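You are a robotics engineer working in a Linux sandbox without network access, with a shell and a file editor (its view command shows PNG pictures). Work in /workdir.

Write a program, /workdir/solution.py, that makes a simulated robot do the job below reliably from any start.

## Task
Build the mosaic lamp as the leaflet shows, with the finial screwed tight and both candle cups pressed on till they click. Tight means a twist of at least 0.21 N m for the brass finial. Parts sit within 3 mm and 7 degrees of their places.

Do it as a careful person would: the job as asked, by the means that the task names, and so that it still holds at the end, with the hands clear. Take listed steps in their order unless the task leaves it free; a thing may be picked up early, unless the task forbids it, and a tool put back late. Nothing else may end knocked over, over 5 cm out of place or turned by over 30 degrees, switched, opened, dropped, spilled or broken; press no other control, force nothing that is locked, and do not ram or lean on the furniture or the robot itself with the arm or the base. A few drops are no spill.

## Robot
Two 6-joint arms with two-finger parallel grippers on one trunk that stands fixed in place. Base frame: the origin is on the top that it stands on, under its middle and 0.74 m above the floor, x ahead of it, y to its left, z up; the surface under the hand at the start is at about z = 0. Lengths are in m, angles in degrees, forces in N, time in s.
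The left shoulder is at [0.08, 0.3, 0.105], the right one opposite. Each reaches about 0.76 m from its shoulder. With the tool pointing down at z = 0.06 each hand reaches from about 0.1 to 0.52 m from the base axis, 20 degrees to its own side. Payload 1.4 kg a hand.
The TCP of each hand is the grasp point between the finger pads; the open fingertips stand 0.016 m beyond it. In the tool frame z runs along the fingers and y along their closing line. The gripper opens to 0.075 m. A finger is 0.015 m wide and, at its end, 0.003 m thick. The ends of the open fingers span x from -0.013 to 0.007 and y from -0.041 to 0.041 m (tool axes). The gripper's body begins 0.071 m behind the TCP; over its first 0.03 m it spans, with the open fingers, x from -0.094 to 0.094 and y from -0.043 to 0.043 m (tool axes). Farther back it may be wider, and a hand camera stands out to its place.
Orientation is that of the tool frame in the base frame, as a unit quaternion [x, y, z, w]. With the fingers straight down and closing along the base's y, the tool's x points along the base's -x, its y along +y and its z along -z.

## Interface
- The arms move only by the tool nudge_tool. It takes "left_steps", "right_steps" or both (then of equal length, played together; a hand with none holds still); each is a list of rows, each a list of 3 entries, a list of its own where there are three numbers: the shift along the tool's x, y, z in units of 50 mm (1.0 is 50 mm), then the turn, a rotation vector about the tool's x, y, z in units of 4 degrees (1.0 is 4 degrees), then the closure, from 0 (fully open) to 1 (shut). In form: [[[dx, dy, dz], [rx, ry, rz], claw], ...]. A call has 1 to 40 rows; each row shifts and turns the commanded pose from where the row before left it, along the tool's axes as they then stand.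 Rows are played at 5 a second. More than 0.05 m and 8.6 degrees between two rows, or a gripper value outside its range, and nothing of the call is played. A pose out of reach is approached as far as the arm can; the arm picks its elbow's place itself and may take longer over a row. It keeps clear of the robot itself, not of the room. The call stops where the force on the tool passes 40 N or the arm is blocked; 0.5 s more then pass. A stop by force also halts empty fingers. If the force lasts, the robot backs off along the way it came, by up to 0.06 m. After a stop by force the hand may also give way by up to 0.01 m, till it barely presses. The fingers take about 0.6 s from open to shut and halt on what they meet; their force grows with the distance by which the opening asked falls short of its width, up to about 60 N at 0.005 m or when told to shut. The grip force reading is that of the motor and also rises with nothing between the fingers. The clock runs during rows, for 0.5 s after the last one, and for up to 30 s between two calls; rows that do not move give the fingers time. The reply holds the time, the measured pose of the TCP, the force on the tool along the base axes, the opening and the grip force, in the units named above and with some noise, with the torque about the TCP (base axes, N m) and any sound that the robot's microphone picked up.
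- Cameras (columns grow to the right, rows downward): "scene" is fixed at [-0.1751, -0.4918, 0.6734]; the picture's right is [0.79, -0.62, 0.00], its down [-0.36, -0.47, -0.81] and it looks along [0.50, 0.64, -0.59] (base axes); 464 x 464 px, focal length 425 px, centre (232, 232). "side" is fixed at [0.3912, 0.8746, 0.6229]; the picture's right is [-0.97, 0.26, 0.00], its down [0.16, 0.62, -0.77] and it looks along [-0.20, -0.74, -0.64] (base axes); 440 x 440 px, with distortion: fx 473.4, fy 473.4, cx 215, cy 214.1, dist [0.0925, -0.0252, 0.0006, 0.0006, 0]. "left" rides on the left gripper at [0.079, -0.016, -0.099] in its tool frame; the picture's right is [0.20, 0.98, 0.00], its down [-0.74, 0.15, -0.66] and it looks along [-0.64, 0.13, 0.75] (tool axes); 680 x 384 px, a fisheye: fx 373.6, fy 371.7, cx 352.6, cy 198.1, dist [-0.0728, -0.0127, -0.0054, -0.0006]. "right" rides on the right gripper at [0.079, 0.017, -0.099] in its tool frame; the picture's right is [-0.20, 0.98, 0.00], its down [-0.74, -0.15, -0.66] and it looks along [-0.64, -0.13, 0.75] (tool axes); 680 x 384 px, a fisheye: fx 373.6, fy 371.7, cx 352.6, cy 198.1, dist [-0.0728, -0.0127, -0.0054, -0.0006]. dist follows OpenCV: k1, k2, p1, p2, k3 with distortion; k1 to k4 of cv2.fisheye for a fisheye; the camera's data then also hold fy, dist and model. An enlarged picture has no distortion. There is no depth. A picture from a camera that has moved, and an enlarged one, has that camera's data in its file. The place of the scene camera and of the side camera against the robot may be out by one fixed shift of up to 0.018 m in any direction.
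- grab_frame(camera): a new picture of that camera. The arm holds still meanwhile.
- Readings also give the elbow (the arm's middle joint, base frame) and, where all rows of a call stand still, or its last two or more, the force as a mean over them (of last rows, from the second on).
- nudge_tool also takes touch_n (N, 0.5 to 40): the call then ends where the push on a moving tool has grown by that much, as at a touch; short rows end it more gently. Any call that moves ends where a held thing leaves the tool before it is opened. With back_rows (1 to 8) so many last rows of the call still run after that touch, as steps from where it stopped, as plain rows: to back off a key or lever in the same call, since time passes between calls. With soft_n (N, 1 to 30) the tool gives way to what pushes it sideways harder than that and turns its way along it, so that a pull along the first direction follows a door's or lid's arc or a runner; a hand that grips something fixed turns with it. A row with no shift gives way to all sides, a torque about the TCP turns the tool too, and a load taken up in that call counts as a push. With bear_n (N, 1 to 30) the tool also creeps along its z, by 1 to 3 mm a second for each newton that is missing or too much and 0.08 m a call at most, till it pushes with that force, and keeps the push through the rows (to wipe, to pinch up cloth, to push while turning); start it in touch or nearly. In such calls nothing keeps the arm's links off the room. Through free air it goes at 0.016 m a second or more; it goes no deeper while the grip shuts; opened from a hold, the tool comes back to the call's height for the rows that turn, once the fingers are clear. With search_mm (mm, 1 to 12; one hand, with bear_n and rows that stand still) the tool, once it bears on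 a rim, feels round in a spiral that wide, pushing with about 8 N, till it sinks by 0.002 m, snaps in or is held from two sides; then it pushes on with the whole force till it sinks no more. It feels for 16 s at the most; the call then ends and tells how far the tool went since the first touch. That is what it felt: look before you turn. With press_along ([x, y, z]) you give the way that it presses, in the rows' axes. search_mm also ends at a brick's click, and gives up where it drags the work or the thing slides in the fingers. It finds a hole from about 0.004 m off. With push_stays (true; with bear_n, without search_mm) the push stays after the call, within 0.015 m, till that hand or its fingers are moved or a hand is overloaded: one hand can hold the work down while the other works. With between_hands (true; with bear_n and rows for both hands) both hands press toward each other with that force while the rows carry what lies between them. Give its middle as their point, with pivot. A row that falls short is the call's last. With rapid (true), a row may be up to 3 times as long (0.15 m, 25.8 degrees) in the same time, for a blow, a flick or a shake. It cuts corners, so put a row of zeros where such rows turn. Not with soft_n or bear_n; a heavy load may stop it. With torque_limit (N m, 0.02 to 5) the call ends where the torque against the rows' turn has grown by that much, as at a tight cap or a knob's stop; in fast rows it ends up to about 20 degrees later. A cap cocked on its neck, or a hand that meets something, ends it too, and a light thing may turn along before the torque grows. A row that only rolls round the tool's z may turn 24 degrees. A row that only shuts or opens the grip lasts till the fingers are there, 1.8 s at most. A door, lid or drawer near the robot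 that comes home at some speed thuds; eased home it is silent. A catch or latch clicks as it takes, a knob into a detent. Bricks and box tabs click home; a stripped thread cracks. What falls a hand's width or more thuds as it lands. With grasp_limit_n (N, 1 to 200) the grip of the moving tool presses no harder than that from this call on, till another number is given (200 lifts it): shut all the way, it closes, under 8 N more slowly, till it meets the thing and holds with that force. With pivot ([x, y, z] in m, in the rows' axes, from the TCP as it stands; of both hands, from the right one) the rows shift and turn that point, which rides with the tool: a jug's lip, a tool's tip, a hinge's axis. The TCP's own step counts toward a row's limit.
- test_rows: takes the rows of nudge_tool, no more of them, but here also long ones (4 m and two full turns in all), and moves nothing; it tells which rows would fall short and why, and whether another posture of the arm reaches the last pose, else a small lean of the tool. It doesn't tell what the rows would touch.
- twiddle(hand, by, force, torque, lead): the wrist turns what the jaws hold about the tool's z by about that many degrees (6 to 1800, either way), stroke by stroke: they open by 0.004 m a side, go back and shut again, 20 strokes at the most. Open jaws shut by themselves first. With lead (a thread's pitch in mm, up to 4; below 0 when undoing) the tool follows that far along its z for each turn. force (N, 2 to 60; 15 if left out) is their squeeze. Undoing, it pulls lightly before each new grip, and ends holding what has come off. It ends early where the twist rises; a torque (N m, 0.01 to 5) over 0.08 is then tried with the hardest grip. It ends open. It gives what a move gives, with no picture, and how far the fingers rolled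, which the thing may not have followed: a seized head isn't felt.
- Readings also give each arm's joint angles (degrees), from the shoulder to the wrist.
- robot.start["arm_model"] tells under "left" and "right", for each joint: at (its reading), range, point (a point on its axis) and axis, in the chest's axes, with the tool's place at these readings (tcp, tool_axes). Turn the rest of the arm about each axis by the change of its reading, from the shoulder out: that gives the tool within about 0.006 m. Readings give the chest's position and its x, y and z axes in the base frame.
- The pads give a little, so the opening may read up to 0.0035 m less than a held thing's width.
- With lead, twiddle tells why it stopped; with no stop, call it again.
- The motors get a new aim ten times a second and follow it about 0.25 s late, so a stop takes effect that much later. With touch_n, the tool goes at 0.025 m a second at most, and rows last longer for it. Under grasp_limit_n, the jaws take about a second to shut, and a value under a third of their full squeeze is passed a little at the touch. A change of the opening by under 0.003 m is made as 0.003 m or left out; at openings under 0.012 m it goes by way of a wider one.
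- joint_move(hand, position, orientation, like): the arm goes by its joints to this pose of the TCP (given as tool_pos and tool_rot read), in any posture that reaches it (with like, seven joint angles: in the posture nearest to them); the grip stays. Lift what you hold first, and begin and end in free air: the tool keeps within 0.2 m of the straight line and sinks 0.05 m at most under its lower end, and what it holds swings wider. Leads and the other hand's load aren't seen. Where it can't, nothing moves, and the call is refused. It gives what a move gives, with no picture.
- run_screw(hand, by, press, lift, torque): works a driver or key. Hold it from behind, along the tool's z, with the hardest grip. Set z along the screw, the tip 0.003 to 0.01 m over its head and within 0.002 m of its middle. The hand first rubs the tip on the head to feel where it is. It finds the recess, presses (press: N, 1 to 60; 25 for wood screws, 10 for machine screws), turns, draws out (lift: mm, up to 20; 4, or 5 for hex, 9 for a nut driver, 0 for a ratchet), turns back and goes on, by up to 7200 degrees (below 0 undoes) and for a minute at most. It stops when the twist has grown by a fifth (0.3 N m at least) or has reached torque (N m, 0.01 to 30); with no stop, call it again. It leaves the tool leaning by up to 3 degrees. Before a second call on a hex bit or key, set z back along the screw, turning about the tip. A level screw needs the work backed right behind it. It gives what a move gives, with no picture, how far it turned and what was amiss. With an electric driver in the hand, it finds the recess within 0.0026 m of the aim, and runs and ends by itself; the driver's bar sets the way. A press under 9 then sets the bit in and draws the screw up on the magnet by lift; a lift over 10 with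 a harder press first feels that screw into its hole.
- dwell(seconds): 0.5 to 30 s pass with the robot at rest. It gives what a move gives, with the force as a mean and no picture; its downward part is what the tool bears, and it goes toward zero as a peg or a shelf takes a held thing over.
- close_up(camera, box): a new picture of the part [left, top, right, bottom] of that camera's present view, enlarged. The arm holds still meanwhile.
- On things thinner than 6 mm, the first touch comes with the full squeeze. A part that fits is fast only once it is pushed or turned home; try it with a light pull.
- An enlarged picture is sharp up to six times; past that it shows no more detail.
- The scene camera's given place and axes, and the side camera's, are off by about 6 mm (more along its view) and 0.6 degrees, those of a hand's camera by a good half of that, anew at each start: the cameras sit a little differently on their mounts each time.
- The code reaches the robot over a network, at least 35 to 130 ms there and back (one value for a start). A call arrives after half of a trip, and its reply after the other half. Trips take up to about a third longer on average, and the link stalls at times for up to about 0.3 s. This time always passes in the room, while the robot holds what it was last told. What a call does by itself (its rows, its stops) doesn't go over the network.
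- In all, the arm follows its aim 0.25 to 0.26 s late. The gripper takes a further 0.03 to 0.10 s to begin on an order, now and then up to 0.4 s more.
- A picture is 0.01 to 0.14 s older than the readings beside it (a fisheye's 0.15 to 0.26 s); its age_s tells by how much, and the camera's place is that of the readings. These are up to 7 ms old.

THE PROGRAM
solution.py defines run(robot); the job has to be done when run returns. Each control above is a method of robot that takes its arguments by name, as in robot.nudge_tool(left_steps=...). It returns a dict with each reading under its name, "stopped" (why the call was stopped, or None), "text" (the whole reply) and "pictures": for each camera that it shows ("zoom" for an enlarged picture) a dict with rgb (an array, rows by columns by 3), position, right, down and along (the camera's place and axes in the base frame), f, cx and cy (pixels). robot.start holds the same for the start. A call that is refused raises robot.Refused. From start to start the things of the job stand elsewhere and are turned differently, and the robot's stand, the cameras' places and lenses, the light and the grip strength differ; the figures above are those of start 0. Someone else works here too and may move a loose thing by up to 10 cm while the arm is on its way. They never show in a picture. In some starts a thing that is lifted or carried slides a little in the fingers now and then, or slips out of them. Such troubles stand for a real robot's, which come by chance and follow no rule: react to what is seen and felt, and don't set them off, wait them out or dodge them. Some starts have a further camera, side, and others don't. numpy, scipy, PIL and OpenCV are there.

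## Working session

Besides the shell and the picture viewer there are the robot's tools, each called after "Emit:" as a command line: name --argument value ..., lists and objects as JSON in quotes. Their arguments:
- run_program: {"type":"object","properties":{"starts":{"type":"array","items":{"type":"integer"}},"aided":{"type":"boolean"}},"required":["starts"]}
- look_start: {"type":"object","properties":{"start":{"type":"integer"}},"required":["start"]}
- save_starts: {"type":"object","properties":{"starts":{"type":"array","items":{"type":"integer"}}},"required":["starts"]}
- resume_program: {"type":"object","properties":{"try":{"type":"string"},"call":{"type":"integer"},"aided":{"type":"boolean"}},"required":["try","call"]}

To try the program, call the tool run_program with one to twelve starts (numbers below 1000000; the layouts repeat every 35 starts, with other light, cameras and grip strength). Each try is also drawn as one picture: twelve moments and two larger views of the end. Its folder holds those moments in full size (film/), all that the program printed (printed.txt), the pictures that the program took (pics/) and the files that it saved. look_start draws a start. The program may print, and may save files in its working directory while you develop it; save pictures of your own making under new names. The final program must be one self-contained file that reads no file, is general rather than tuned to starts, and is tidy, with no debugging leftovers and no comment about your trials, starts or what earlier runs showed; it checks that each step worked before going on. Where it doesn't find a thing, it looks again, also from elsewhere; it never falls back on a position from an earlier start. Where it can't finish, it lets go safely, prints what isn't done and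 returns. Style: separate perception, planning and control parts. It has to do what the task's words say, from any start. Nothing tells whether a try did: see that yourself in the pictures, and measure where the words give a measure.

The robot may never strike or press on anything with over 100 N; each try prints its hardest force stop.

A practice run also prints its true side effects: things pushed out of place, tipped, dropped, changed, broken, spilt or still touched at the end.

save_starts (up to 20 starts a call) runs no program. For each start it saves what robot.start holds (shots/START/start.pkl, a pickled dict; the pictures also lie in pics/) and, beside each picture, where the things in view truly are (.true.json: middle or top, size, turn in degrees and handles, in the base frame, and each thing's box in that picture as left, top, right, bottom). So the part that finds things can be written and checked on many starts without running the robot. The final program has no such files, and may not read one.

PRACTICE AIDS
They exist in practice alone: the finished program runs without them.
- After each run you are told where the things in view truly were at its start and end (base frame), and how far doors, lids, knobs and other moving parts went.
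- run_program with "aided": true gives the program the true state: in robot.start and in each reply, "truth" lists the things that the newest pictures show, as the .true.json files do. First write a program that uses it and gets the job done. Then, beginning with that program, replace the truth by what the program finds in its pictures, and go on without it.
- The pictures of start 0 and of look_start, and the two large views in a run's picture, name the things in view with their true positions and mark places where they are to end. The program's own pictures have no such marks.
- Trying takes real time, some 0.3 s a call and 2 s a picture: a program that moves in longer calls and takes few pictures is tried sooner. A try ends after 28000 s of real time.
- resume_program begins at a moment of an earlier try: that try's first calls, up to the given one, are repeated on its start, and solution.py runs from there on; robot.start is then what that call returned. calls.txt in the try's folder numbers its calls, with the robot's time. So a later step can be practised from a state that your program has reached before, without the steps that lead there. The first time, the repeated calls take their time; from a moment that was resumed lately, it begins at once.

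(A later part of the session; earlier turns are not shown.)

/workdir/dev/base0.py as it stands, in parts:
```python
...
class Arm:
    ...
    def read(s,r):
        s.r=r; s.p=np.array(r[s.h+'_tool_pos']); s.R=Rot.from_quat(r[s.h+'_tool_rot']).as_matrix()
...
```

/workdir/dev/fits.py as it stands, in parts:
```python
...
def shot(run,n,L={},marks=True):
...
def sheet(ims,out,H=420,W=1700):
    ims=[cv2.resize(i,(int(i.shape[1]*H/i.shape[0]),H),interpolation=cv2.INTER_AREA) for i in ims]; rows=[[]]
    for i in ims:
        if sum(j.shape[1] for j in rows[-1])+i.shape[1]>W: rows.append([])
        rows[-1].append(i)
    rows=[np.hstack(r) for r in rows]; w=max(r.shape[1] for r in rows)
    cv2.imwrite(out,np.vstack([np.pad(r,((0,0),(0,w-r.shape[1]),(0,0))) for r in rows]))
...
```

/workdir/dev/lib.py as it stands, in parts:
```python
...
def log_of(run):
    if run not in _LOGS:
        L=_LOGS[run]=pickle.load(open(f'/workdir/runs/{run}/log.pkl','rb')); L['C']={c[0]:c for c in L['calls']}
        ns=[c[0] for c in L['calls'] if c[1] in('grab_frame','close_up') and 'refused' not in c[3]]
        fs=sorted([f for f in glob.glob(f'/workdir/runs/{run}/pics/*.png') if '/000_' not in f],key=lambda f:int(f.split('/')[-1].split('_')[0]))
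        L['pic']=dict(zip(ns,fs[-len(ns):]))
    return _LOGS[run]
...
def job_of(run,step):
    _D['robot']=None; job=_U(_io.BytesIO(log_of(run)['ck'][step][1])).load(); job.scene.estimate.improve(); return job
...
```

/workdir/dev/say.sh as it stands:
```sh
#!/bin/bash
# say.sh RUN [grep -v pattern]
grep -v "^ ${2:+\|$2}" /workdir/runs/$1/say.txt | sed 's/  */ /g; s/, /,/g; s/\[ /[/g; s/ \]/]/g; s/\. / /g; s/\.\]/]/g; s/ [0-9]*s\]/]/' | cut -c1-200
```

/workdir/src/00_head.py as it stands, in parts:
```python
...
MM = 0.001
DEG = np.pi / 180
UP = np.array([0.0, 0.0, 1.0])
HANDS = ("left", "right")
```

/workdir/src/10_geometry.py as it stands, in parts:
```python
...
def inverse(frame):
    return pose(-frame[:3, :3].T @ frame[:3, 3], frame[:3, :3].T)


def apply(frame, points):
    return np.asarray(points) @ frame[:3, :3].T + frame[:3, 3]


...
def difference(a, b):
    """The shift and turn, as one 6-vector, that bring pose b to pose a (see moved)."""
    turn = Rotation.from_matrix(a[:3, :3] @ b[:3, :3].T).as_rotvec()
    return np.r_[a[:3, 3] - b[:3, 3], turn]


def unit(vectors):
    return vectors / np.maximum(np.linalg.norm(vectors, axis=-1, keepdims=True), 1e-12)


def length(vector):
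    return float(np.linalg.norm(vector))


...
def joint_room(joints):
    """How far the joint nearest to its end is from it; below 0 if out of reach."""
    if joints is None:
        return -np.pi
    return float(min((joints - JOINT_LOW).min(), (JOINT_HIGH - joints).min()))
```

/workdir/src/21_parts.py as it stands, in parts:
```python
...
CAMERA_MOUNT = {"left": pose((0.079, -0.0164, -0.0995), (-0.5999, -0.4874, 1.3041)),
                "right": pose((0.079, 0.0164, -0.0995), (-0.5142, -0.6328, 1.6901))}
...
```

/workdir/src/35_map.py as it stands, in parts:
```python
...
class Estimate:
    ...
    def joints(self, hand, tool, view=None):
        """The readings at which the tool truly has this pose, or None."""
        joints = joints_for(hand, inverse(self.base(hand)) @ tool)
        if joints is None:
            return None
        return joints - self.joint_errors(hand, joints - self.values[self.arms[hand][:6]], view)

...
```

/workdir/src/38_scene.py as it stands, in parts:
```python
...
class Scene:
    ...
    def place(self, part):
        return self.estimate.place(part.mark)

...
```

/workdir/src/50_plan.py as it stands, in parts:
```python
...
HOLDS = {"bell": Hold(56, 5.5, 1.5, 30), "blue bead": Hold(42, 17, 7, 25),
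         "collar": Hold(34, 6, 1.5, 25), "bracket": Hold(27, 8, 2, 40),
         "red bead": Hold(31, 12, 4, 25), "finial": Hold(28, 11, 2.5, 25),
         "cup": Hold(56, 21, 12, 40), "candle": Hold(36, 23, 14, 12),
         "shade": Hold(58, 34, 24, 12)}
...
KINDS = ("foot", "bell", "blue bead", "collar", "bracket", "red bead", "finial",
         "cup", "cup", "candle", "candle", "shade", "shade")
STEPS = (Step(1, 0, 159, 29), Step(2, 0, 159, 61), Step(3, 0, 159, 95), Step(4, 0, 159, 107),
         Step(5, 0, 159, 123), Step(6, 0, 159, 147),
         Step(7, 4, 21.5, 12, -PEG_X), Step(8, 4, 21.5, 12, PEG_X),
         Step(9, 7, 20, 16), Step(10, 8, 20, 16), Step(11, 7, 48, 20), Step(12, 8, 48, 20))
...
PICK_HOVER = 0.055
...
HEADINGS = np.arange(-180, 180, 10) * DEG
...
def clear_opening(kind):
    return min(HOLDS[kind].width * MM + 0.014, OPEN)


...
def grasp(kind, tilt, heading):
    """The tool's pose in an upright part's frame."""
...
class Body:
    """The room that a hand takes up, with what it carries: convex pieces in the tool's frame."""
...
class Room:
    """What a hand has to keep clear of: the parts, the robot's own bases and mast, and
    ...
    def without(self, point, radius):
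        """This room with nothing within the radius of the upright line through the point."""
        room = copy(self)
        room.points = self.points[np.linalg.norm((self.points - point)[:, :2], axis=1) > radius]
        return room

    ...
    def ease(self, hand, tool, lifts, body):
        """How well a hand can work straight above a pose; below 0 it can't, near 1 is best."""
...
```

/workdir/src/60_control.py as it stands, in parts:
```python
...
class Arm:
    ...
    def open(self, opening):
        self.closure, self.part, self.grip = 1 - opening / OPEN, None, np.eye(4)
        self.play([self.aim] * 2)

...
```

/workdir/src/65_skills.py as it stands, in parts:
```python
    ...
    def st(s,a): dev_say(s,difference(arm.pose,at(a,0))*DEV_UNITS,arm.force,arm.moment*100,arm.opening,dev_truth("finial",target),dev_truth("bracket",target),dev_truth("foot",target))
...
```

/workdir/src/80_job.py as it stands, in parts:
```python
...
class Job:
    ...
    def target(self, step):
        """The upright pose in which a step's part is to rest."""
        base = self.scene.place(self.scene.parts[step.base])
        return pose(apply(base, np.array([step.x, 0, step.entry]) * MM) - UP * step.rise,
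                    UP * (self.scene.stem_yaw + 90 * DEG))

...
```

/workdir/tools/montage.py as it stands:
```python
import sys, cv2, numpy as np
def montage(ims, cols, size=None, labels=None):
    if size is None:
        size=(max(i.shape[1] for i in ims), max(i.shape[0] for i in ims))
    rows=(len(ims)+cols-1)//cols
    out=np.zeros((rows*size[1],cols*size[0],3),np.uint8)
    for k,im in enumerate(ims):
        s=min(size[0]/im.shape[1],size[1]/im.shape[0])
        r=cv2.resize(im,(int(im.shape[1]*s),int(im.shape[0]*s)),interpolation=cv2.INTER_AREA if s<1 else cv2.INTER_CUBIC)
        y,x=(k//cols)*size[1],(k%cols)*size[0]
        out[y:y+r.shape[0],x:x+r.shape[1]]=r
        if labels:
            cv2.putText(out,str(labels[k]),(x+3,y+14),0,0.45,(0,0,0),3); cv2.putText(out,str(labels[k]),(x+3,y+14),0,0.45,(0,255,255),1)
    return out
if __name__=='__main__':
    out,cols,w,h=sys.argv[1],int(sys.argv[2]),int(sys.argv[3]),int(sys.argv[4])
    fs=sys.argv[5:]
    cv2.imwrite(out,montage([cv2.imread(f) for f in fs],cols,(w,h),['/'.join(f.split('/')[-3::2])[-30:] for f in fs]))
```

```bash
cd /workdir && cat > dev/t_cup.py <<'EOF'
exec(open('dev/lib.py').read())
for run in ('010_start3','010_start10'):
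    job=job_of(run,6); sc=job.scene
    print(run,[ (p.kind,(sc.place(p)[:3,3]/MM).round()) if p.mark else None for p in sc.parts[7:]], sc.place(sc.parts[0])[:3,3]/MM, sc.estimate.values[sc.estimate.arms['right'][:6]]/DEG)
    room=Room(sc); body=Body(clear_opening('cup'))
    for s in STEPS[6:8]:
        p=sc.parts[s.part]
        if not p.mark: continue
        src=sc.place(p); T=job.target(s); ar=room.without(src[:3,3],0.0295)
        for hand in HANDS:
          for t in range(-35,36,5):
            gs=[grasp('cup',t*DEG,h) for h in HEADINGS]
            pk=np.array([ar.ease(hand,src@g,(0,PICK_HOVER),body) for g in gs]); pk0=np.array([ar.ease(hand,src@g,(0,.015),body) for g in gs]); jr=np.array([joint_room(sc.estimate.joints(hand,src@g)) for g in gs])
            pl=np.array([ar.ease(hand,T@g,np.linspace(s.hover,0,3),body) for g in gs])
            if pk.max()>0 or jr.max()>0: print(s.part,hand,t,'pick %.2f h=%d'%(pk.max(),HEADINGS[pk.argmax()]/DEG),'low %.2f'%pk0.max(),'jr %.0f h=%d'%(jr.max()/DEG,HEADINGS[jr.argmax()]/DEG),'place %.2f'%pl.max())
EOF
python3 dev/t_cup.py
```

```text
010_start3 [('cup', array([ 163., -284.,    4.])), None, ('candle', array([ 223., -397.,    4.])), ('candle', array([ 256., -286.,    4.])), ('shade', array([ 323., -286.,    4.])), ('shade', array([ 323., -394.,    4.]))] [269.96 -75.54   0.29] [-0.49 -0.72  0.53  4.08  0.52  6.78]
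7 left 30 pick -1.00 h=-180 low -1.00 jr 27 h=-80 place 0.81
7 left 35 pick -1.00 h=-180 low -1.00 jr 49 h=-80 place 0.83
7 right -35 pick 0.41 h=80 low 0.48 jr 25 h=110 place 0.79
7 right -30 pick 0.43 h=59 low 0.49 jr 25 h=-90 place 0.78
7 right -25 pick 0.22 h=10 low 0.25 jr 25 h=100 place 0.76
7 right -20 pick -1.00 h=-180 low -1.00 jr 26 h=90 place 0.71
7 right -15 pick -1.00 h=-180 low -1.00 jr 26 h=70 place 0.67
7 right -10 pick -1.00 h=-180 low -1.00 jr 27 h=10 place 0.62
7 right -5 pick -1.00 h=-180 low -1.00 jr 29 h=10 place 0.52
7 right 0 pick -1.00 h=-180 low -1.00 jr 31 h=10 place 0.34
7 right 5 pick -1.00 h=-180 low -1.00 jr 28 h=10 place 0.61
7 right 10 pick -1.00 h=-180 low -1.00 jr 26 h=70 place 0.72
7 right 15 pick -1.00 h=-180 low -1.00 jr 26 h=70 place 0.77
7 right 20 pick -1.00 h=-180 low -1.00 jr 25 h=-50 place 0.81
7 right 25 pick -1.00 h=-180 low -1.00 jr 23 h=59 place 0.83
7 right 30 pick -1.00 h=-180 low -1.00 jr 23 h=-40 place 0.84
7 right 35 pick -1.00 h=-180 low -1.00 jr 20 h=-29 place 0.85
010_start10 [None, None, ('candle', array([ 268., -374.,    4.])), ('candle', array([ 257., -284.,    4.])), ('shade', array([ 338., -287.,    4.])), ('shade', array([ 335., -396.,    4.]))] [288.32 -75.38  -0.  ] [-0.86 -0.02  0.17  2.4  -1.67 -2.2 ]
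```

```bash
cd /workdir && ls shots/3 shots/3/pics shots/10/pics runs/010_start3 runs/010_start3/film && python3 -c "
import cv2,numpy as np,glob
ims=[cv2.imread(f) for f in ['shots/3/pics/000_scene.png','shots/10/pics/000_scene.png']+glob.glob('shots/3/pics/000_side.png')+glob.glob('shots/10/pics/000_side.png')]
ims=[cv2.resize(i,(850,850),interpolation=cv2.INTER_CUBIC) for i in ims]
cv2.imwrite('/tmp/a.png',np.hstack(ims[:2]))
"
```

```text
runs/010_start3:
calls.txt
film
film.png
log.pkl
pics
printed.txt
say.txt
solution.py

runs/010_start3/film:
00_0s.png
01_31s.png
02_66s.png
03_92s.png
04_117s.png
05_153s.png
06_209s.png
07_260s.png
08_321s.png
09_401s.png
10_536s.png
11_649s.png

shots/10/pics:
000_left.json
000_left.png
000_left.true.json
000_right.json
000_right.png
000_right.true.json
000_scene.json
000_scene.png
000_scene.true.json
000_side.json
000_side.png
000_side.true.json

shots/3:
pics
start.pkl

shots/3/pics:
000_left.json
000_left.png
000_left.true.json
000_right.json
000_right.png
000_right.true.json
000_scene.json
000_scene.png
000_scene.true.json
000_side.json
000_side.png
000_side.true.json
```

View /tmp/a.png

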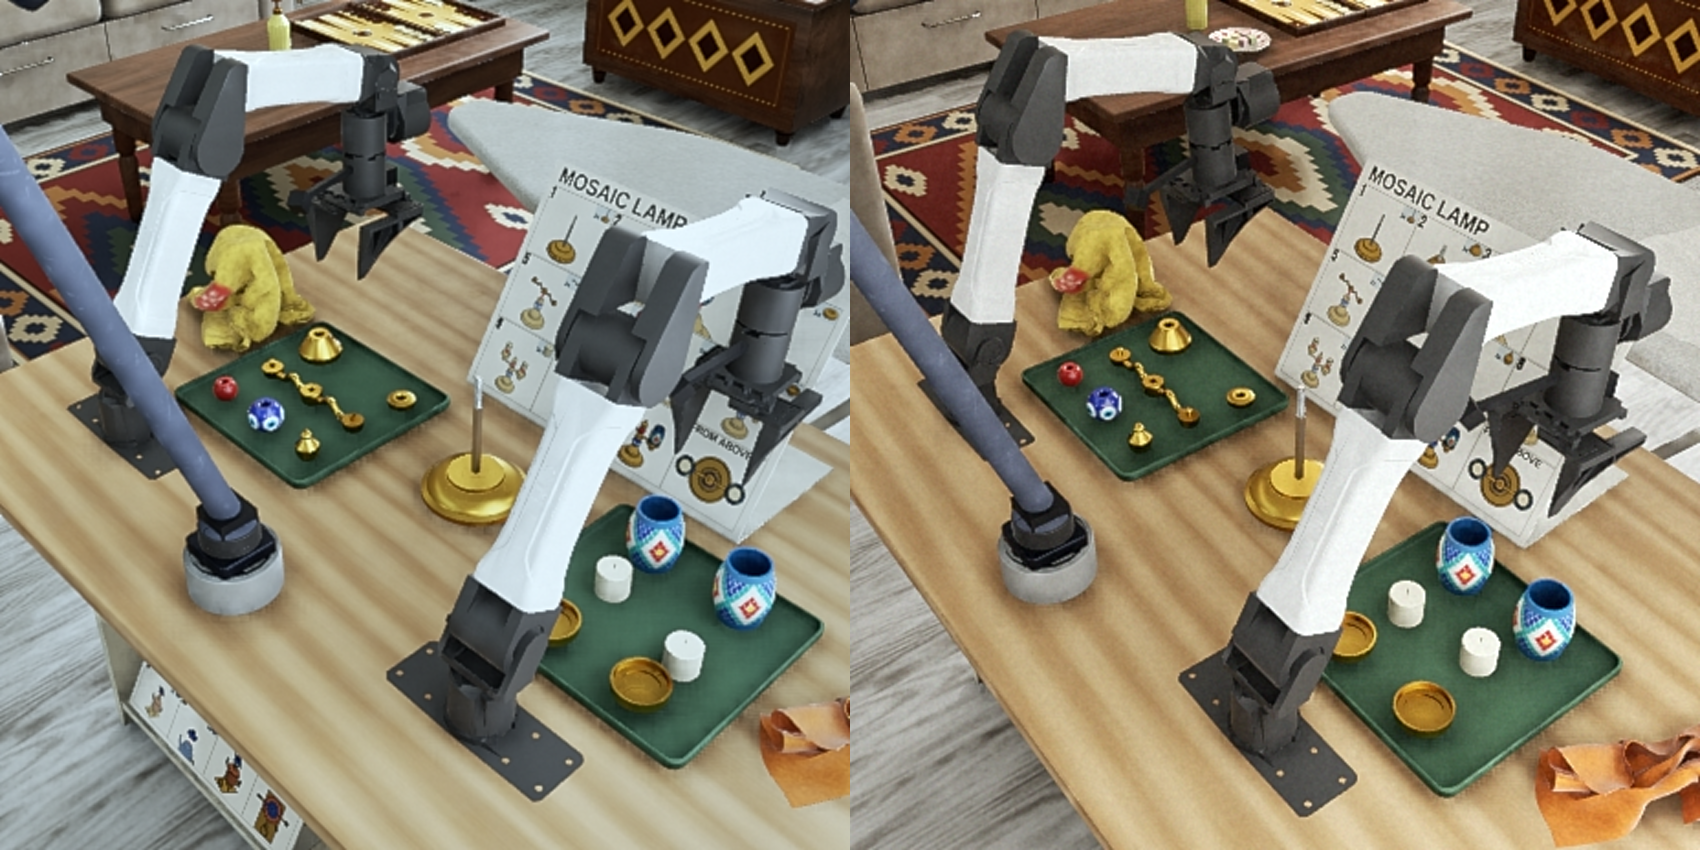

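```bash
cd /workdir && dev/say.sh 011_start7 | cut -c1-150 | head -60
```

```text
[361] == step 6 cup real 0
[361] plan cup left 17 0.83 0.7
[369] shut 0.0562 [0.4 -1.4 1.5 -0.3 -0.1 0.1]
[374] grip [1 -0.3 0.9 -0.1 0.4 0] opening 0.0562
[374] base True [1.1 0 -0.5 0 0 0] from foot [6.6 79.5 118 0.1 -0 87.8] -94.65 play [-0.3 -0.1 0.1 0.8 -0.4 -0.5]
[378] above [-0.2 -0.6 0 -0 -0.1 0.1]
[378] start [-0.2 -0.6 12.5 -0 -0.1 0.1] [0.4 0.4 -0.1] [343,258,130,137,0] [335,180,107,85,0] [335,180,0,-90,0]
[379] down 10 [-0.2 -0.3 10.6 0.1 -0.1 -0] [0.3 -0.8 1.1] [343,258,128,137,0] [335,180,107,85,0] [335,180,0,-90,0]
[380] down 8 [-0.8 0.5 9.4 0.2 -0 0.1] [1.6 0.3 2.2] [342,259,127,137,0] [335,180,107,85,0] [335,180,0,-90,0]
[381] down 6 [-1.4 1.3 8.2 0.3 -0.2 0.2] [-0.2 0.1 2.2] [341,259,125,137,1] [335,180,107,85,0] [335,180,0,-90,0]
[382] down 4 [-1.6 1.3 7.2 0.3 -0.2 0.1] [0.9 0.8 5.2] [341,259,125,137,1] [335,180,107,85,0] [335,180,0,-90,0]
[383] press 3 [-1.9 1 7.3 0.3 0.1 -0] [0.5 0.4 3] [342,259,125,137,1] [335,180,107,85,0] [335,180,0,-90,0]
[384] press 6 [-2.1 1 6.8 0.3 0.2 -0.1] [0.1 0.2 5.5] [342,259,124,136,1] [335,180,107,85,0] [335,180,0,-90,0]
[385] press 9 [-1.9 0.8 5.9 0.4 0.3 -0.2] [-0.9 0.9 6.1] [342,259,124,136,1] [335,180,107,85,0] [335,180,0,-90,0]
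[386] press 12 [-2.4 0.9 4.5 0.3 0.3 -0.2] [-1.5 0.6 9.6] [341,260,122,136,1] [335,180,107,85,0] [335,180,0,-90,0]
[387] press 15 [-2.1 1.8 3.3 0.3 0.1 -0.1] [0.3 -0.4 15.3] [341,260,122,136,1] [335,180,107,85,0] [335,180,0,-90,0]
[388] TEXT heard: snap
[388] press 18 [-2.8 2.2 -0.5 0.4 0.8 0] [0 0.4 16.6] [341,260,120,135,0] [335,180,107,85,0] [335,180,0,-90,0]
[394] placed True [-0.6 1.1 1.8 -0.1 -0.3 -0] [341,260,120,135,0]
[394] == step 7 cup real 78
[394] plan cup left 17 0.82 0.76
[402] shut 0.0552 [1 -1.1 -0 -0 -0.2 0.1]
[407] grip [1.5 -0.2 -0.8 -0.2 0.1 0.1] opening 0.0552
[407] base True [-0.5 0.2 -0.3 0 0 0] from foot [-7.1 -79.6 118.6 0.1 -0 87.8] -95.19 play [-0.9 0 -0 -0.1 -0.1 -0.2]
[411] above [-0.3 0.1 -0.3 -0.1 0.1 0.3]
[411] start [-0.3 0.1 12.2 -0.1 0.1 0.3] [0.6 -0.9 0] [329,99,132,80,0] [335,180,107,85,0] [335,180,0,-90,0]
[412] down 10 [-0.2 0.8 10.8 0.1 0 -0.1] [0.6 -0.8 -0.1] [329,100,130,80,0] [335,180,107,85,0] [335,180,0,-90,0]
[413] down 8 [-0.9 1.1 8.1 0.1 0.1 -0.1] [1.2 -0.6 0.2] [328,100,127,80,0] [335,180,107,85,0] [335,180,0,-90,0]
[414] down 6 [-0.8 1.1 7.6 0.1 0.1 -0] [1.2 -1.2 1] [328,100,127,80,0] [335,180,107,85,0] [335,180,0,-90,0]
[415] down 4 [-1 0.7 6.7 0 0.1 -0.1] [0.8 -0.4 2.3] [328,100,126,80,0] [335,180,107,85,0] [335,180,0,-90,0]
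[416] down 2 [-1 0.7 6.2 0 -0 -0.1] [0.5 -0.7 2.8] [328,100,126,80,0] [335,180,107,85,0] [335,180,0,-90,0]
[417] press 3 [-1 0.8 6.3 0.1 0 -0.1] [-0.9 0.6 1.1] [328,100,126,80,0] [335,180,107,85,0] [335,180,0,-90,0]
[418] press 6 [-1.2 1 5.6 0.3 0.3 -0] [0.1 -0.3 3.8] [328,100,125,80,0] [335,180,107,85,0] [335,180,0,-90,0]
[419] press 9 [-1.1 1.2 4.6 0.3 0.2 -0.1] [-0.2 1 5.3] [328,100,125,80,0] [335,180,107,85,0] [335,180,0,-90,0]
[420] press 12 [-1.2 1.5 3 0.2 0.2 -0] [0.3 -0.1 11.4] [328,100,123,80,0] [335,180,107,85,0] [335,180,0,-90,0]
[421] press 15 [-1.1 1.7 2.2 0.2 0.2 -0.1] [0.2 0.2 12.6] [328,100,123,80,0] [335,180,107,85,0] [335,180,0,-90,0]
[422] TEXT heard: snap
[422] press 18 [-1.5 1.6 -1.2 0.4 0.4 -0.1] [-0.2 0.7 15.8] [328,100,120,80,0] [335,180,107,85,0] [335,180,0,-90,0]
[428] placed True [-0.5 0.6 0.8 -0.1 0.1 0] [328,100,120,80,0]
[428] == step 8 candle real 155
[428] plan candle left 15 0.79 0.57
[436] shut 0.0348 [0.6 -1.1 -0.7 -0 0.1 -0.1]
[441] grip [-1.4 0 0 0.3 0.4 -0.1] opening 0.0348
[441] base True [-0.2 -0.9 0.5 0 0 0] from foot [5.4 79.4 136.4 0.1 -0 87.8] 48.2 play [-0.8 0 -0 0 0.3 -0.5]
[445] above [-0.6 0.1 -0.2 0.1 -0.1 -0.1]
[446] lower -2.218 [1.1 0 -1.1 -0.1 -0.4 0] [-0.6 0.1 -0.6]
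[451] placed True [0.1 -0.2 -0.3 0.3 0.3 0] [340,260,137,-98,0]
[451] == step 9 candle real 200
[451] plan candle left 20 0.84 0.62
[459] shut 0.035 [0.2 0 -2.1 0.3 0.1 -0.1]
[465] grip [-1.8 0.2 -0.6 0.1 0 -0] opening 0.035
[465] base True [-0.1 -0.4 0.6 0 0 0] from foot [-8.2 -79.4 135.9 0.1 -0 87.8] -12.01 play [-0.2 -0.4 -0.2 0.5 -0.2 -0.1]
[469] above [-0.4 0.1 -0.5 -0.1 0 0.3]
[470] lower -2.5 [0.7 -0.8 -0.8 -0.3 -0.3 -0.1] [0.8 -1 1.9]
[475] placed True [0.1 -0.2 -0.5 0.2 0.8 -0] [327,100,137,-103,0]
[475] == step 10 shade real 243
[475] plan shade left 25 0.85 0.74
[483] shut 0.0576 [-0.7 0.8 -2 0.1 0.1 -0.2]
[488] grip [-1.5 -0 -1.5 -0.1 0.3 0.1] opening 0.0576
[488] base True [-0.2 -0.1 0.2 0 0 0] from foot [5 79.1 140.3 0.1 -0 87.8] 48.2 play [-0.4 -0.1 0 0.4 -0.5 -0.3]
```

```bash
cd /workdir && dev/say.sh 010_start7 | sed -n '/== step 5/,/== step 6/p' | cut -c1-150; dev/say.sh 010_start3 | sed -n '/== step 5/,/== step 6/p' | cut -c1-130
```

```text
[217] == step 5 finial real 490
[217] plan finial left 17 0.86 0.72
[225] shut 0.0266 [-1 0.6 -1.1 0.2 0.2 0.2]
[230] grip [-1.1 0 -1 0.1 0.8 -0] opening 0.0266
[234] above [-0.3 -0.5 -0.2 -0.2 0.1 0]
[234] range -75 75
[237] down 9 [0.6 -0.3 9.4 -0 -0.4 0.3] [2.4 -1.2 2.2] [-2 8 2] 0.0266 [335,181,157,73,1] [335,180,108,86,0] [335,180,0,-90,0]
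[238] down 6 [0.6 -0.3 9.2 -0.2 -0.7 0.4] [1.2 -1.8 1.5] [3 -2 0] 0.0266 [335,181,157,73,1] [335,180,108,86,0] [335,180,0,-90,0]
[239] turned True [0.6 0.6 6.2 0.2 0 0.6] [-1.2 -0.5 -0.6] [2 9 7] 0.0266 [335,180,155,-76,0] [335,180,108,86,0] [335,180,0,-90,0]
[246] turned True [0.5 -0.7 7.1 -0.4 -0.1 0.6] [-1.3 0.4 0.4] [-1 5 3] 0.0276 [335,180,154,137,0] [335,180,108,86,0] [335,180,0,-90,0]
[253] turned True [0.4 -1.5 6.5 -0.4 -0.2 0.5] [-1.9 0 -0.7] [-5 -5 5] 0.0276 [335,180,154,-13,0] [335,180,108,86,0] [335,180,0,-90,0]
[260] turned True [0.5 -1.4 6.8 -0.8 -0.1 0.2] [-1.8 0.6 -0.1] [2 -6 5] 0.0269 [335,180,153,-162,0] [335,180,108,86,0] [335,180,0,-90,0]
[267] turned True [0.3 -0.7 5.1 -0.3 0.1 0.2] [-1.1 -0.4 -0.2] [0 2 7] 0.0274 [335,180,153,52,0] [335,180,108,86,0] [335,180,0,-90,0]
[274] turned True [0.3 -1.2 6.1 -0.3 -0.1 0.3] [-2.3 -1.2 0.3] [2 2 7] 0.0278 [335,180,152,-96,0] [335,180,108,86,0] [335,180,0,-90,0]
[281] turned True [0.4 -0.6 4.5 -0.5 0.1 0.2] [-0.7 -0.9 -0.1] [6 5 5] 0.0271 [335,180,152,115,0] [335,180,108,86,0] [335,180,0,-90,0]
[288] turned True [0.5 -1.4 4.4 -0.6 -0.2 0.2] [-0.8 -0.3 -0.2] [2 0 8] 0.0271 [335,180,151,-33,0] [335,180,108,86,0] [335,180,0,-90,0]
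[296] turned True [0.3 -1 3 -0.2 0.1 0.3] [-2.1 -0.5 -0.2] [2 -3 6] 0.0276 [335,180,151,-179,0] [335,180,108,86,0] [335,180,0,-90,0]
[304] turned True [0.3 -1.4 4.2 -0.5 0.3 -0.2] [-2.5 -1.4 0] [3 6 4] 0.0276 [335,180,150,31,0] [335,180,108,86,0] [335,180,0,-90,0]
[311] turned True [0.6 -1 2.1 -0.1 0.3 0] [-2.8 -0.5 0.7] [0 -15 7] 0.0269 [335,180,150,-118,0] [335,180,108,86,0] [335,180,0,-90,0]
[318] turned True [0.4 -0.8 2.7 -0.3 0.3 -0.1] [-0.3 -0.8 -0.3] [1 9 3] 0.0271 [335,180,149,94,0] [335,180,108,86,0] [335,180,0,-90,0]
[325] turned True [0.3 -1 0.9 -0 0.7 -0.5] [-1.2 0.3 0.4] [3 3 5] 0.0276 [335,180,149,-55,0] [335,180,108,86,0] [335,180,0,-90,0]
[332] turned True [0.3 -1.8 2.3 -0.4 0.3 -0.4] [-3.7 0.2 -0.4] [-1 -14 4] 0.0269 [335,180,148,156,0] [335,180,108,86,0] [335,180,0,-90,0]
[339] TEXT stopped in row 17 (left hand): the torque grew by the amount asked; the commanded pose is now the measured one
[339] turned False [-0.5 1 0.5 0.5 0.7 41.6] [1 -0.4 1.1] [0 -2 -4] 0.0276 [335,180,148,72,0] [335,180,107,86,0] [335,180,0,-90,0]
[342] regrip [2.5 -0.2 1.9 0 -1 0.8] [-0.9 0.2 -0.4] [-5 -3 -5] 0.0269 [335,180,148,72,0] [335,180,107,86,0] [335,180,0,-90,0]
[343] tighten [2.6 -0.1 1.8 0 -0.8 1.6] [0.8 -0.1 2.1] [9 4 12] 0.0269 [335,180,148,70,0] [335,180,107,86,0] [335,180,0,-90,0]
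[344] tighten [3.4 0.6 1.7 0 -1.2 1.9] [0.1 -0.4 2.3] [-1 1 7] 0.0269 [335,180,148,70,0] [335,180,107,86,0] [335,180,0,-90,0]
[345] tighten [3.7 0.3 1.7 -0.3 -1.2 1.6] [0.9 -0.9 2.3] [5 4 9] 0.0266 [335,180,148,68,0] [335,180,107,86,0] [335,180,0,-90,0]
[346] tighten [3.9 0.2 1.7 -0.4 -1.2 1.8] [0.9 -1 2.6] [9 1 16] 0.0266 [335,180,148,66,0] [335,180,107,86,0] [335,180,0,-90,0]
[347] tighten [3.9 0.1 1.7 -0.5 -0.9 2.3] [0.8 -1.5 1.1] [-4 -1 12] 0.0266 [335,180,148,63,0] [335,180,107,86,0] [335,180,0,-90,0]
[348] tighten [3.9 -0.4 1.7 -0.5 -1.1 2.7] [0.9 0.2 1.4] [-11 -2 13] 0.0266 [335,180,148,61,0] [335,180,107,86,0] [335,180,0,-90,0]
[349] tighten [3.7 -0.7 1.6 -0.4 -0.9 2.7] [1.1 -0.7 1.7] [-11 0 18] 0.0266 [335,180,148,59,0] [335,180,107,86,0] [335,180,0,-90,0]
[350] tighten [4.1 -1.3 1.7 -0.5 -1.2 2.7] [1.1 -0.3 3.2] [-4 -3 19] 0.0264 [335,180,148,58,0] [335,180,107,85,0] [335,180,0,-90,0]
[351] tighten [4.6 -0.9 1.6 -0.5 -1 2.9] [-0.7 -0.7 1.3] [-12 -3 24] 0.0264 [335,180,148,56,0] [335,180,107,85,0] [335,180,0,-90,0]
[352] tighten [4.5 -1.3 1.7 -0.5 -1 3.2] [0.9 -0.6 0.8] [-9 3 25] 0.0264 [335,180,148,54,0] [335,180,107,85,0] [335,180,0,-90,0]
[353] tighten [4.3 -2.1 1.8 -0.4 -1 3.3] [0.6 0 0.5] [-7 6 29] 0.0264 [335,180,148,52,0] [335,180,107,85,0] [335,180,0,-90,0]
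[354] tighten [4.5 -2 1.7 -0.6 -1.1 3.5] [2 -1 2.3] [-3 6 32] 0.0264 [335,180,148,49,0] [335,180,107,85,0] [335,180,0,-90,0]
[355] tighten [4.5 -2 1.5 -0.6 -1 3.6] [2 -1 2.9] [-3 5 38] 0.0264 [335,180,148,47,0] [335,180,107,85,0] [335,180,0,-90,0]
[361] placed True [-0.6 -0.3 -0.2 -0 0 0] [335,180,148,47,0]
[361] == step 6 cup real 958
[229] == step 5 finial real 553
[229] plan finial right 14 0.87 0.71
[238] shut 0.0265 [0.1 -1.5 -2.1 -0.3 0.1 0]
[242] grip [-1.6 -0 -1.5 0.1 -3.9 -0] opening 0.0265
[246] above [0.9 0.5 0.5 -0.1 0.2 0.1]
[246] range -85 100
[249] down 9 [1.5 1.6 11 0.3 -0.4 0.2] [0.8 0.4 0.7] [1 -1 3] 0.0265 [287,-67,159,160,1] [285,-70,108,-90,0] [285,-70,0,-90,0]
[250] down 6 [2 1.5 10.9 0.6 -0.6 0.2] [1.1 2.5 3.7] [1 5 -3] 0.0265 [287,-67,159,160,2] [285,-70,108,-90,0] [285,-70,0,-90,0]
[251] turned True [-2.1 -1.1 6.7 -0.3 1.1 0.1] [-1.4 -3 -5.1] [70 -32 1] 0.0265 [285,-70,155,-25,0] [285,-70,107,-90,0] [285,-70,0
[259] turned True [-1.7 -1.4 6.8 -0.1 0.1 0.1] [-2.3 -0.9 0.3] [7 -7 4] 0.0269 [285,-70,154,151,0] [285,-70,108,-90,0] [285,-70,0,
[266] turned True [-2.3 -0.6 3.8 -0.4 0.2 0.1] [-1.4 -1.6 -0.6] [11 1 5] 0.0273 [285,-70,154,-33,0] [285,-70,108,-90,0] [285,-70,0
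[273] turned True [-1.5 -0.7 6.2 0.1 -0.1 0.2] [0.4 1.7 3.5] [-5 4 3] 0.0277 [285,-70,153,144,0] [285,-70,108,-90,0] [285,-70,0,-9
[280] turned True [-1.3 -1.3 3.9 -0.3 -0.1 0.2] [0.2 0.5 0.6] [1 -11 4] 0.0277 [285,-70,152,-39,0] [285,-70,108,-90,0] [285,-70,0,
[287] turned True [-0.9 -1.4 3 0.1 -0.7 0.1] [0.5 0.2 2.6] [-13 11 7] 0.0277 [285,-70,152,136,0] [285,-70,108,-90,0] [285,-70,0,-9
[294] turned True [-1.4 -1.3 0.6 -0.4 -0.5 0.2] [0.5 0.1 0.5] [-3 8 3] 0.0277 [285,-70,151,-48,0] [285,-70,108,-90,0] [285,-70,0,-
[302] turned True [-1.3 -1.6 0.2 -0.2 -0.9 0.1] [0.3 -0.9 -0.3] [-7 9 4] 0.0277 [285,-70,150,127,0] [285,-70,108,-90,0] [285,-70,0
[309] turned True [-0.9 -1.9 -0.4 -0.2 -0.5 0.2] [0.6 -1.4 0.5] [-3 5 4] 0.0269 [285,-70,150,-58,0] [285,-70,108,-90,0] [285,-70,0
[317] turned True [-1.1 -1.7 -2.1 -0.4 -0.5 0.4] [-1.4 -2.4 -0.8] [10 -10 3] 0.0265 [285,-70,149,117,0] [285,-70,108,-90,0] [285,-
[324] turned True [-2.2 -1 -2.6 -0.2 -0.3 0.1] [-2.2 -1.2 -0.1] [10 -8 3] 0.0265 [285,-70,148,-68,0] [285,-70,108,-90,0] [285,-70,
[331] TEXT stopped in row 27 (right hand): the torque grew by the amount asked; the commanded pose is now the measured one
[331] turned False [0.1 -1.5 -4 -0.2 -1 6.6] [-0.5 0.7 -0.2] [-2 -3 -4] 0.0265 [285,-70,148,116,0] [285,-70,107,-90,0] [285,-70,0,
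[334] regrip [-2.1 -3.5 -2.3 -0.2 -0.2 0.1] [-0.8 -1.2 0.4] [3 -6 0] 0.0265 [285,-70,148,116,0] [285,-70,107,-90,0] [285,-70,0,-90
[335] tighten [-1.3 -4.4 -2.3 -0.3 -0.3 1] [2 0 3.1] [9 15 8] 0.0265 [285,-70,148,114,0] [285,-70,107,-90,0] [285,-70,0,-90,0]
[336] tighten [-1.8 -4.3 -2.3 -0.4 -0.2 1.1] [0.8 -0.8 1.6] [3 9 11] 0.0265 [285,-70,148,111,0] [285,-70,107,-90,0] [285,-70,0,-90
[337] tighten [-1.6 -4.6 -2.3 -0.4 -0.2 1.4] [1.2 0 1.2] [0 10 8] 0.0265 [285,-70,148,109,0] [285,-70,107,-90,0] [285,-70,0,-90,0]
[338] tighten [-1.5 -5 -2.5 -0.4 -0.2 1.7] [0.4 -0.3 1.8] [-6 2 16] 0.0265 [285,-70,148,106,0] [285,-70,107,-90,0] [285,-70,0,-90,
[339] tighten [-1.6 -5 -2.4 -0.5 -0.1 1.7] [-0.9 -1.5 0.2] [2 5 29] 0.0265 [285,-70,148,103,0] [285,-70,107,-91,0] [285,-70,0,-90,
[340] tighten [-1.9 -4.9 -2.3 -0.5 -0.1 2.1] [1.1 -0.1 2.7] [-1 8 22] 0.0265 [285,-70,148,101,0] [285,-70,107,-91,0] [285,-70,0,-9
[341] tighten [-1.9 -4.8 -2.3 -0.5 -0.1 2.3] [0.4 -1 2.8] [-1 15 26] 0.0265 [285,-70,148,98,0] [285,-70,107,-91,0] [285,-70,0,-90,
[342] tighten [-2.1 -5 -2.4 -0.6 -0.1 2.4] [1.1 0.4 2.1] [6 21 33] 0.0265 [285,-70,148,95,0] [285,-70,107,-91,0] [285,-70,0,-90,0]
[343] tighten [-2.2 -4.8 -2.5 -0.6 -0.1 2.7] [1 -0.3 1.4] [-5 14 39] 0.0265 [285,-70,148,92,0] [285,-70,107,-91,0] [285,-70,0,-90,
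[349] placed True [-0.8 -1.3 -0.1 0.2 0.1 -0] [285,-70,148,92,0]
[349] == step 6 cup real 991
```

```bash
cd /workdir && cat > dev/t_line.py <<'EOF'
exec(open('dev/lib.py').read())
import re
def nums(s): return np.array([float(x) for x in re.findall(r'-?\d+\.?\d*',s)])
for run in sys.argv[1:]:
    L=log_of(run); kind=None
    for e in L['ev']:
        if e[0]=='move': mv=e[3]; hand=e[2]
        if e[0]!='say': continue
        s=e[2].split('] ',1)[1]
        if s.startswith('== step'): k=int(s.split()[2]); st=STEPS[k]; kind=KINDS[st.part]
        if s.startswith('grip'): g=nums(s)[:6]
        if s.startswith('above'):
            d=nums(s)[:3]+[0,0,st.entry-st.seat+3]; T=L['C'][e[1]][3].get('truth') or []
            key={'blue bead':'blue eye','candle':'votive','shade':'mosaic shade'}.get(kind,kind)
            P=mv['tool']@mv['grip']
            t=min([t for t in T if key in t['name']],key=lambda t:length(np.array(t['centre'])-P[:3,3]),default=None)
            n2=[x[1] for x in L['ev'] if x[0]=='say' and x[1]>e[1] and 'placed' in x[2]]
            if not t or not n2: continue
            t2=min([t for t in L['C'][n2[0]][3]['truth'] if key in t['name']],key=lambda t:length(np.array(t['centre'])-P[:3,3]))
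            tr=np.r_[np.array(t['centre'][:2])-t2['centre'][:2],t['foot_top_z'][0]-t2['foot_top_z'][0]]*1e3
            err=tr-d; R=mv['tool'][:3,:3]; C=R@CAMERA_MOUNT[hand][:3,:3]; h=unit(R[:2,0]); 
            print(run,kind.ljust(9),hand[0],'true-est world',err.round(1),'toward cam/side',np.round([err[:2]@h,err[:2]@[-h[1],h[0]]],1),'cam',(err@C).round(1),'tilt',t['tilt'],'grip',g)
EOF
python3 dev/t_line.py 010_start3 010_start7 010_start10 011_start7 009_start3 | sed 's/  */ /g'
```

```text
010_start3 bell l true-est world [-1.2 -0.2 -0.8] toward cam/side [-1.2 -0.2] cam [-0.1 0.9 1.1] tilt 0 grip [-0.2 0.1 -0.2 0.3 -0. -0.2]
010_start3 blue bead r true-est world [ 0.6 -0.4 -0.4] toward cam/side [ 0.7 -0.3] cam [ 0.2 -0.8 0.1] tilt 1 grip [ 2.1 0.3 -3. -0.7 0.8 -0.3]
010_start3 collar r true-est world [0.7 0.9 0.2] toward cam/side [-1.1 -0. ] cam [0.3 0.8 0.8] tilt 1 grip [ 0.1 -0.1 0. -0.1 -0.3 0. ]
010_start3 bracket r true-est world [ 1.6 1.2 -0.4] toward cam/side [-1.5 1.4] cam [-1.1 0.5 1.6] tilt 0 grip [ 0.7 0. -0.7 -0.3 0.2 0.2]
010_start3 red bead l true-est world [ 1.3 -0.2 -1.1] toward cam/side [-0.5 1.2] cam [-1.4 -0.1 1. ] tilt 1 grip [ 1.1 0.2 0.6 -0.2 -3.6 0. ]
010_start3 finial r true-est world [ 1.1 1.5 -0.5] toward cam/side [-1.8 -0.5] cam [0.8 0.7 1.6] tilt 1 grip [-1.6 -0. -1.5 0.1 -3.9 -0. ]
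010_start7 bell l true-est world [-0.1 0.8 0.3] toward cam/side [0.3 0.7] cam [-0.6 -0.3 -0.5] tilt 0 grip [ 1. 0. -0.4 0.1 0.2 0.1]
010_start7 blue bead l true-est world [-0.8 0.1 -0.2] toward cam/side [-0.6 0.5] cam [-0.6 0.4 0.4] tilt 1 grip [ 0.7 0.3 -1.1 -0.6 0.4 -0.8]
010_start7 collar l true-est world [ 0.1 -0.6 0.6] toward cam/side [-0.3 0.5] cam [-0.6 0.6 -0.2] tilt 1 grip [-1. 0.2 0.1 -0.5 -0.4 0.1]
010_start7 bracket l true-est world [ 0.7 -0.2 -0.2] toward cam/side [-0.4 -0.6] cam [0.5 0.1 0.5] tilt 0 grip [ 0.9 -0. -0.9 -0.6 -0.2 -1.4]
010_start7 red bead l true-est world [1.2 0.7 0.3] toward cam/side [-0.2 -1.4] cam [1.3 0.6 0.2] tilt 0 grip [-0.8 0.1 -0.7 -0.5 -0.2 0.1]
010_start7 finial l true-est world [-0.7 0.5 0.2] toward cam/side [ 0.8 -0.2] cam [ 0.3 -0.2 -0.8] tilt 1 grip [-1.1 0. -1. 0.1 0.8 -0. ]
010_start7 cup l true-est world [ 2.2 -2.8 -2.6] toward cam/side [-3.6 0. ] cam [-0.6 -0.4 4.4] tilt 1 grip [ 0.9 -0.5 -1.5 -0.1 0.6 0. ]
010_start7 cup l true-est world [-60.7 45. 136.6] toward cam/side [68.5 31.9] cam [ -23.6 70.1 -137.5] tilt 1 grip [ 1.6 -0.5 -2.4 0.3 0.5 -0. ]
010_start7 candle l true-est world [-1.8 0.5 9.8] toward cam/side [1.9 0.2] cam [-0.3 7.1 -7. ] tilt 0 grip [-2. 0.2 0.5 -0. 0.3 -0. ]
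010_start7 candle l true-est world [-83.5 3.3 150.7] toward cam/side [78.9 27.6] cam [ -19.7 77.5 -152.7] tilt 0 grip [-2.8 0.2 0.2 -0. -0.1 -0. ]
010_start7 shade l true-est world [-0.4 0.3 12.4] toward cam/side [ 0.5 -0.2] cam [-0.6 10.6 -6.4] tilt 1 grip [-0.7 -0.1 -1.4 -0.1 0.1 0. ]
010_start7 shade l true-est world [ 16.7 17.7 157.8] toward cam/side [ -0.6 -24.3] cam [ 7.9 152.2 -47.5] tilt 0 grip [ 0.6 0. 2.5 -0.2 0.5 0.1]
010_start10 bell l true-est world [0.4 0.2 0.1] toward cam/side [0.4 0.2] cam [-0.1 -0.4 -0.2] tilt 0 grip [ 0.9 0.1 -1.4 -0.2 -0.2 -0.1]
010_start10 blue bead r true-est world [ 0.8 -1.2 -0.5] toward cam/side [-1.3 -0.6] cam [0.9 0.9 0.9] tilt 1 grip [ 1.5 -0.1 0.4 0.1 0.5 -0.2]
010_start10 collar r true-est world [-0.9 -0.3 -0.2] toward cam/side [ 0.8 -0.5] cam [ 0.3 -0.7 -0.6] tilt 0 grip [ 0.1 0.1 -0.4 -0.4 -0. 0.1]
010_start10 bracket r true-est world [-0.5 1.3 -0.7] toward cam/side [-1.2 -0.7] cam [ 0.9 -0.2 1.3] tilt 0 grip [ 0.4 0.1 -0.2 -0.3 -0.1 0.4]
010_start10 red bead l true-est world [0.9 0.6 1.1] toward cam/side [ 0.1 -1.1] cam [ 1. 1.1 -0.4] tilt 0 grip [-0.9 0. -0.3 0.1 -0.5 -0. ]
010_start10 finial r true-est world [ 0.7 2.4 -0.8] toward cam/side [-2.3 -1.1] cam [1.4 0.3 2.2] tilt 0 grip [-0.4 -0.1 -3.7 0.4 -0.3 -0.1]
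011_start7 cup l true-est world [ 2.2 -1.4 -2.5] toward cam/side [-2.5 -0.9] cam [ 0.5 -0.7 3.5] tilt 0 grip [ 1. -0.3 0.9 -0.1 0.4 0. ]
011_start7 cup l true-est world [ 1.3 -1.1 -0.2] toward cam/side [-1.6 -0.6] cam [0.3 0.7 1.5] tilt 0 grip [ 1.5 -0.2 -0.8 -0.2 0.1 0.1]
011_start7 candle l true-est world [-1.4 -0.1 1.2] toward cam/side [1.3 0.6] cam [-0.4 0.2 -1.8] tilt 0 grip [-1.4 0. 0. 0.3 0.4 -0.1]
011_start7 candle l true-est world [-0.6 0.9 0.5] toward cam/side [ 0.8 -0.8] cam [ 0.9 0.2 -0.8] tilt 0 grip [-1.8 0.2 -0.6 0.1 0. -0. ]
011_start7 shade l true-est world [ 0. -0.4 1.6] toward cam/side [-0.1 0.4] cam [-0.5 1.4 -0.6] tilt 0 grip [-1.5 -0. -1.5 -0.1 0.3 0.1]
011_start7 shade l true-est world [ 0.1 -0.7 1.2] toward cam/side [-0.5 0.5] cam [-0.7 1.2 0.1] tilt 1 grip [ 0.8 -0. 2.7 -0.3 0.7 0.1]
```

```bash
cd /workdir && cat > dev/t_grip.py <<'EOF'
exec(open('dev/lib.py').read())
A=[]
for run in sys.argv[1:]:
    L=log_of(run); M=[e for e in L['ev'] if e[0]=='move']
    for e in L['ev']:
        if e[0]!='say': continue
        s=e[2].split('] ',1)[1]
        if s.startswith('== step'): k=int(s.split()[2]); st=STEPS[k]; kind=KINDS[st.part]
        if s.startswith('shut'):
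            i=[j for j,m in enumerate(M) if m[1]==e[1]][0]; g0=M[i+1][3]['grip']; P=M[i-1][3]['tool']@g0; g1=inverse(M[i][3]['tool'])@P; g1[1,3]=0
        if s.startswith('grip') and not (run=='010_start7' and k>5):
            m=[m for m in M if m[1]>e[1]][0]; g=m[3]['grip']; C=CAMERA_MOUNT[m[2]]; p=UP*HOLDS[kind].pinch*MM
            u=unit(apply(g,p)-C[:3,3]); v=unit(np.cross(u,[0,1,0]))
            r=[(apply(g,p)-apply(x,p))/MM@w for w in (v,u) for x in (g0,g1)]; A.append(r)
            print(run,kind.ljust(9),'across before/after, depth before/after',np.round(r,1),(difference(g,g0)[3:]/DEG).round(1))
print(np.mean(A,0),np.std(A,0))
EOF
python3 dev/t_grip.py 010_start3 010_start7 010_start10 011_start7 | sed 's/  */ /g; s/across.*after//'
```

```text
010_start3 bell  [ 0.3 0.5 -0. 0.4] [ 0.3 -0. -0.2]
010_start3 blue bead  [ 0.4 -0.2 -3.6 -1.7] [-0.7 0.8 -0.3]
010_start3 collar  [-0.1 -0.8 -0.1 -0.5] [-0.1 -0.3 0. ]
010_start3 bracket  [-0.2 -0.9 -0.9 -0.7] [-0.3 0.2 0.2]
010_start3 red bead  [-2. -2.4 -0.3 -0. ] [-0.2 -3.6 0. ]
010_start3 finial  [ 1.7 -0.2 -0.8 -0.4] [ 0.1 -3.9 -0. ]
010_start7 bell  [-0.6 -1. -0.9 0.3] [0.1 0.2 0.1]
010_start7 blue bead  [ 0.2 0.5 -1.3 -0.2] [-0.6 0.4 -0.8]
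010_start7 collar  [ 0.7 -0.1 0.7 1.4] [-0.5 -0.4 0.1]
010_start7 bracket  [-0.2 -0.9 -1.2 -1.1] [-0.6 -0.2 -1.4]
010_start7 red bead  [ 1.1 0. -0.1 0.6] [-0.5 -0.2 0.1]
010_start7 finial  [ 1.5 -0.2 -0. 0.7] [ 0.1 0.8 -0. ]
010_start10 bell  [ 0.1 -0.6 -1.6 0.5] [-0.2 -0.2 -0.1]
010_start10 blue bead  [-1.3 0.1 -0.5 -1. ] [ 0.1 0.5 -0.2]
010_start10 collar  [ 0.2 -0.1 -0.3 -0.5] [-0.4 -0. 0.1]
010_start10 bracket  [-0.2 -0.3 -0.4 -1.7] [-0.3 -0.1 0.4]
010_start10 red bead  [ 0.8 -0.3 0.2 0.2] [ 0.1 -0.5 -0. ]
010_start10 finial  [ 2.5 0.3 -2.8 -1.9] [ 0.4 -0.3 -0.1]
011_start7 cup  [-1.2 -1. 0.3 0.6] [-0.1 0.4 0. ]
011_start7 cup  [-0.7 -1.2 -1.5 -0.5] [-0.2 0.1 0.1]
011_start7 candle  [ 1.2 -1.3 1. 2.6] [ 0.3 0.4 -0.1]
011_start7 candle  [ 1.8 -1.5 0.6 1.8] [ 0.1 0. -0. ]
011_start7 shade  [ 2.2 -0.8 -0.2 0.4] [-0.1 0.3 0.1]
011_start7 shade  [-2. -1.2 2. 0.6] [-0.3 0.7 0.1]
[ 0.25 -0.56 -0.49 -0.01] [1.19 0.68 1.15 1.06]
```

```bash
cd /workdir && cat > dev/t_surv.py <<'EOF'
exec(open('dev/lib.py').read())
exec(open('dev/fits.py').read().split('\n',2)[2])
run=sys.argv[1]; L=log_of(run); n0=L['ck'][0][0]
ns=[n for n in L['pic'] if n<=n0 and L['C'][n][1]=='grab_frame' and L['C'][n][2]['camera']==sys.argv[2]]
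sheet([shot(run,n) for n in ns],'/tmp/a.png',H=318)
EOF
python3 dev/t_surv.py 010_start10 right; grep -h "base " runs/010_start*/say.txt | cut -c1-80 | grep -v "off" | sed 's/  */ /g' | awk '{print $3,$4,$5,$6,$7,$8}' | tr '\n' ';'
```

```text
(no output)
```

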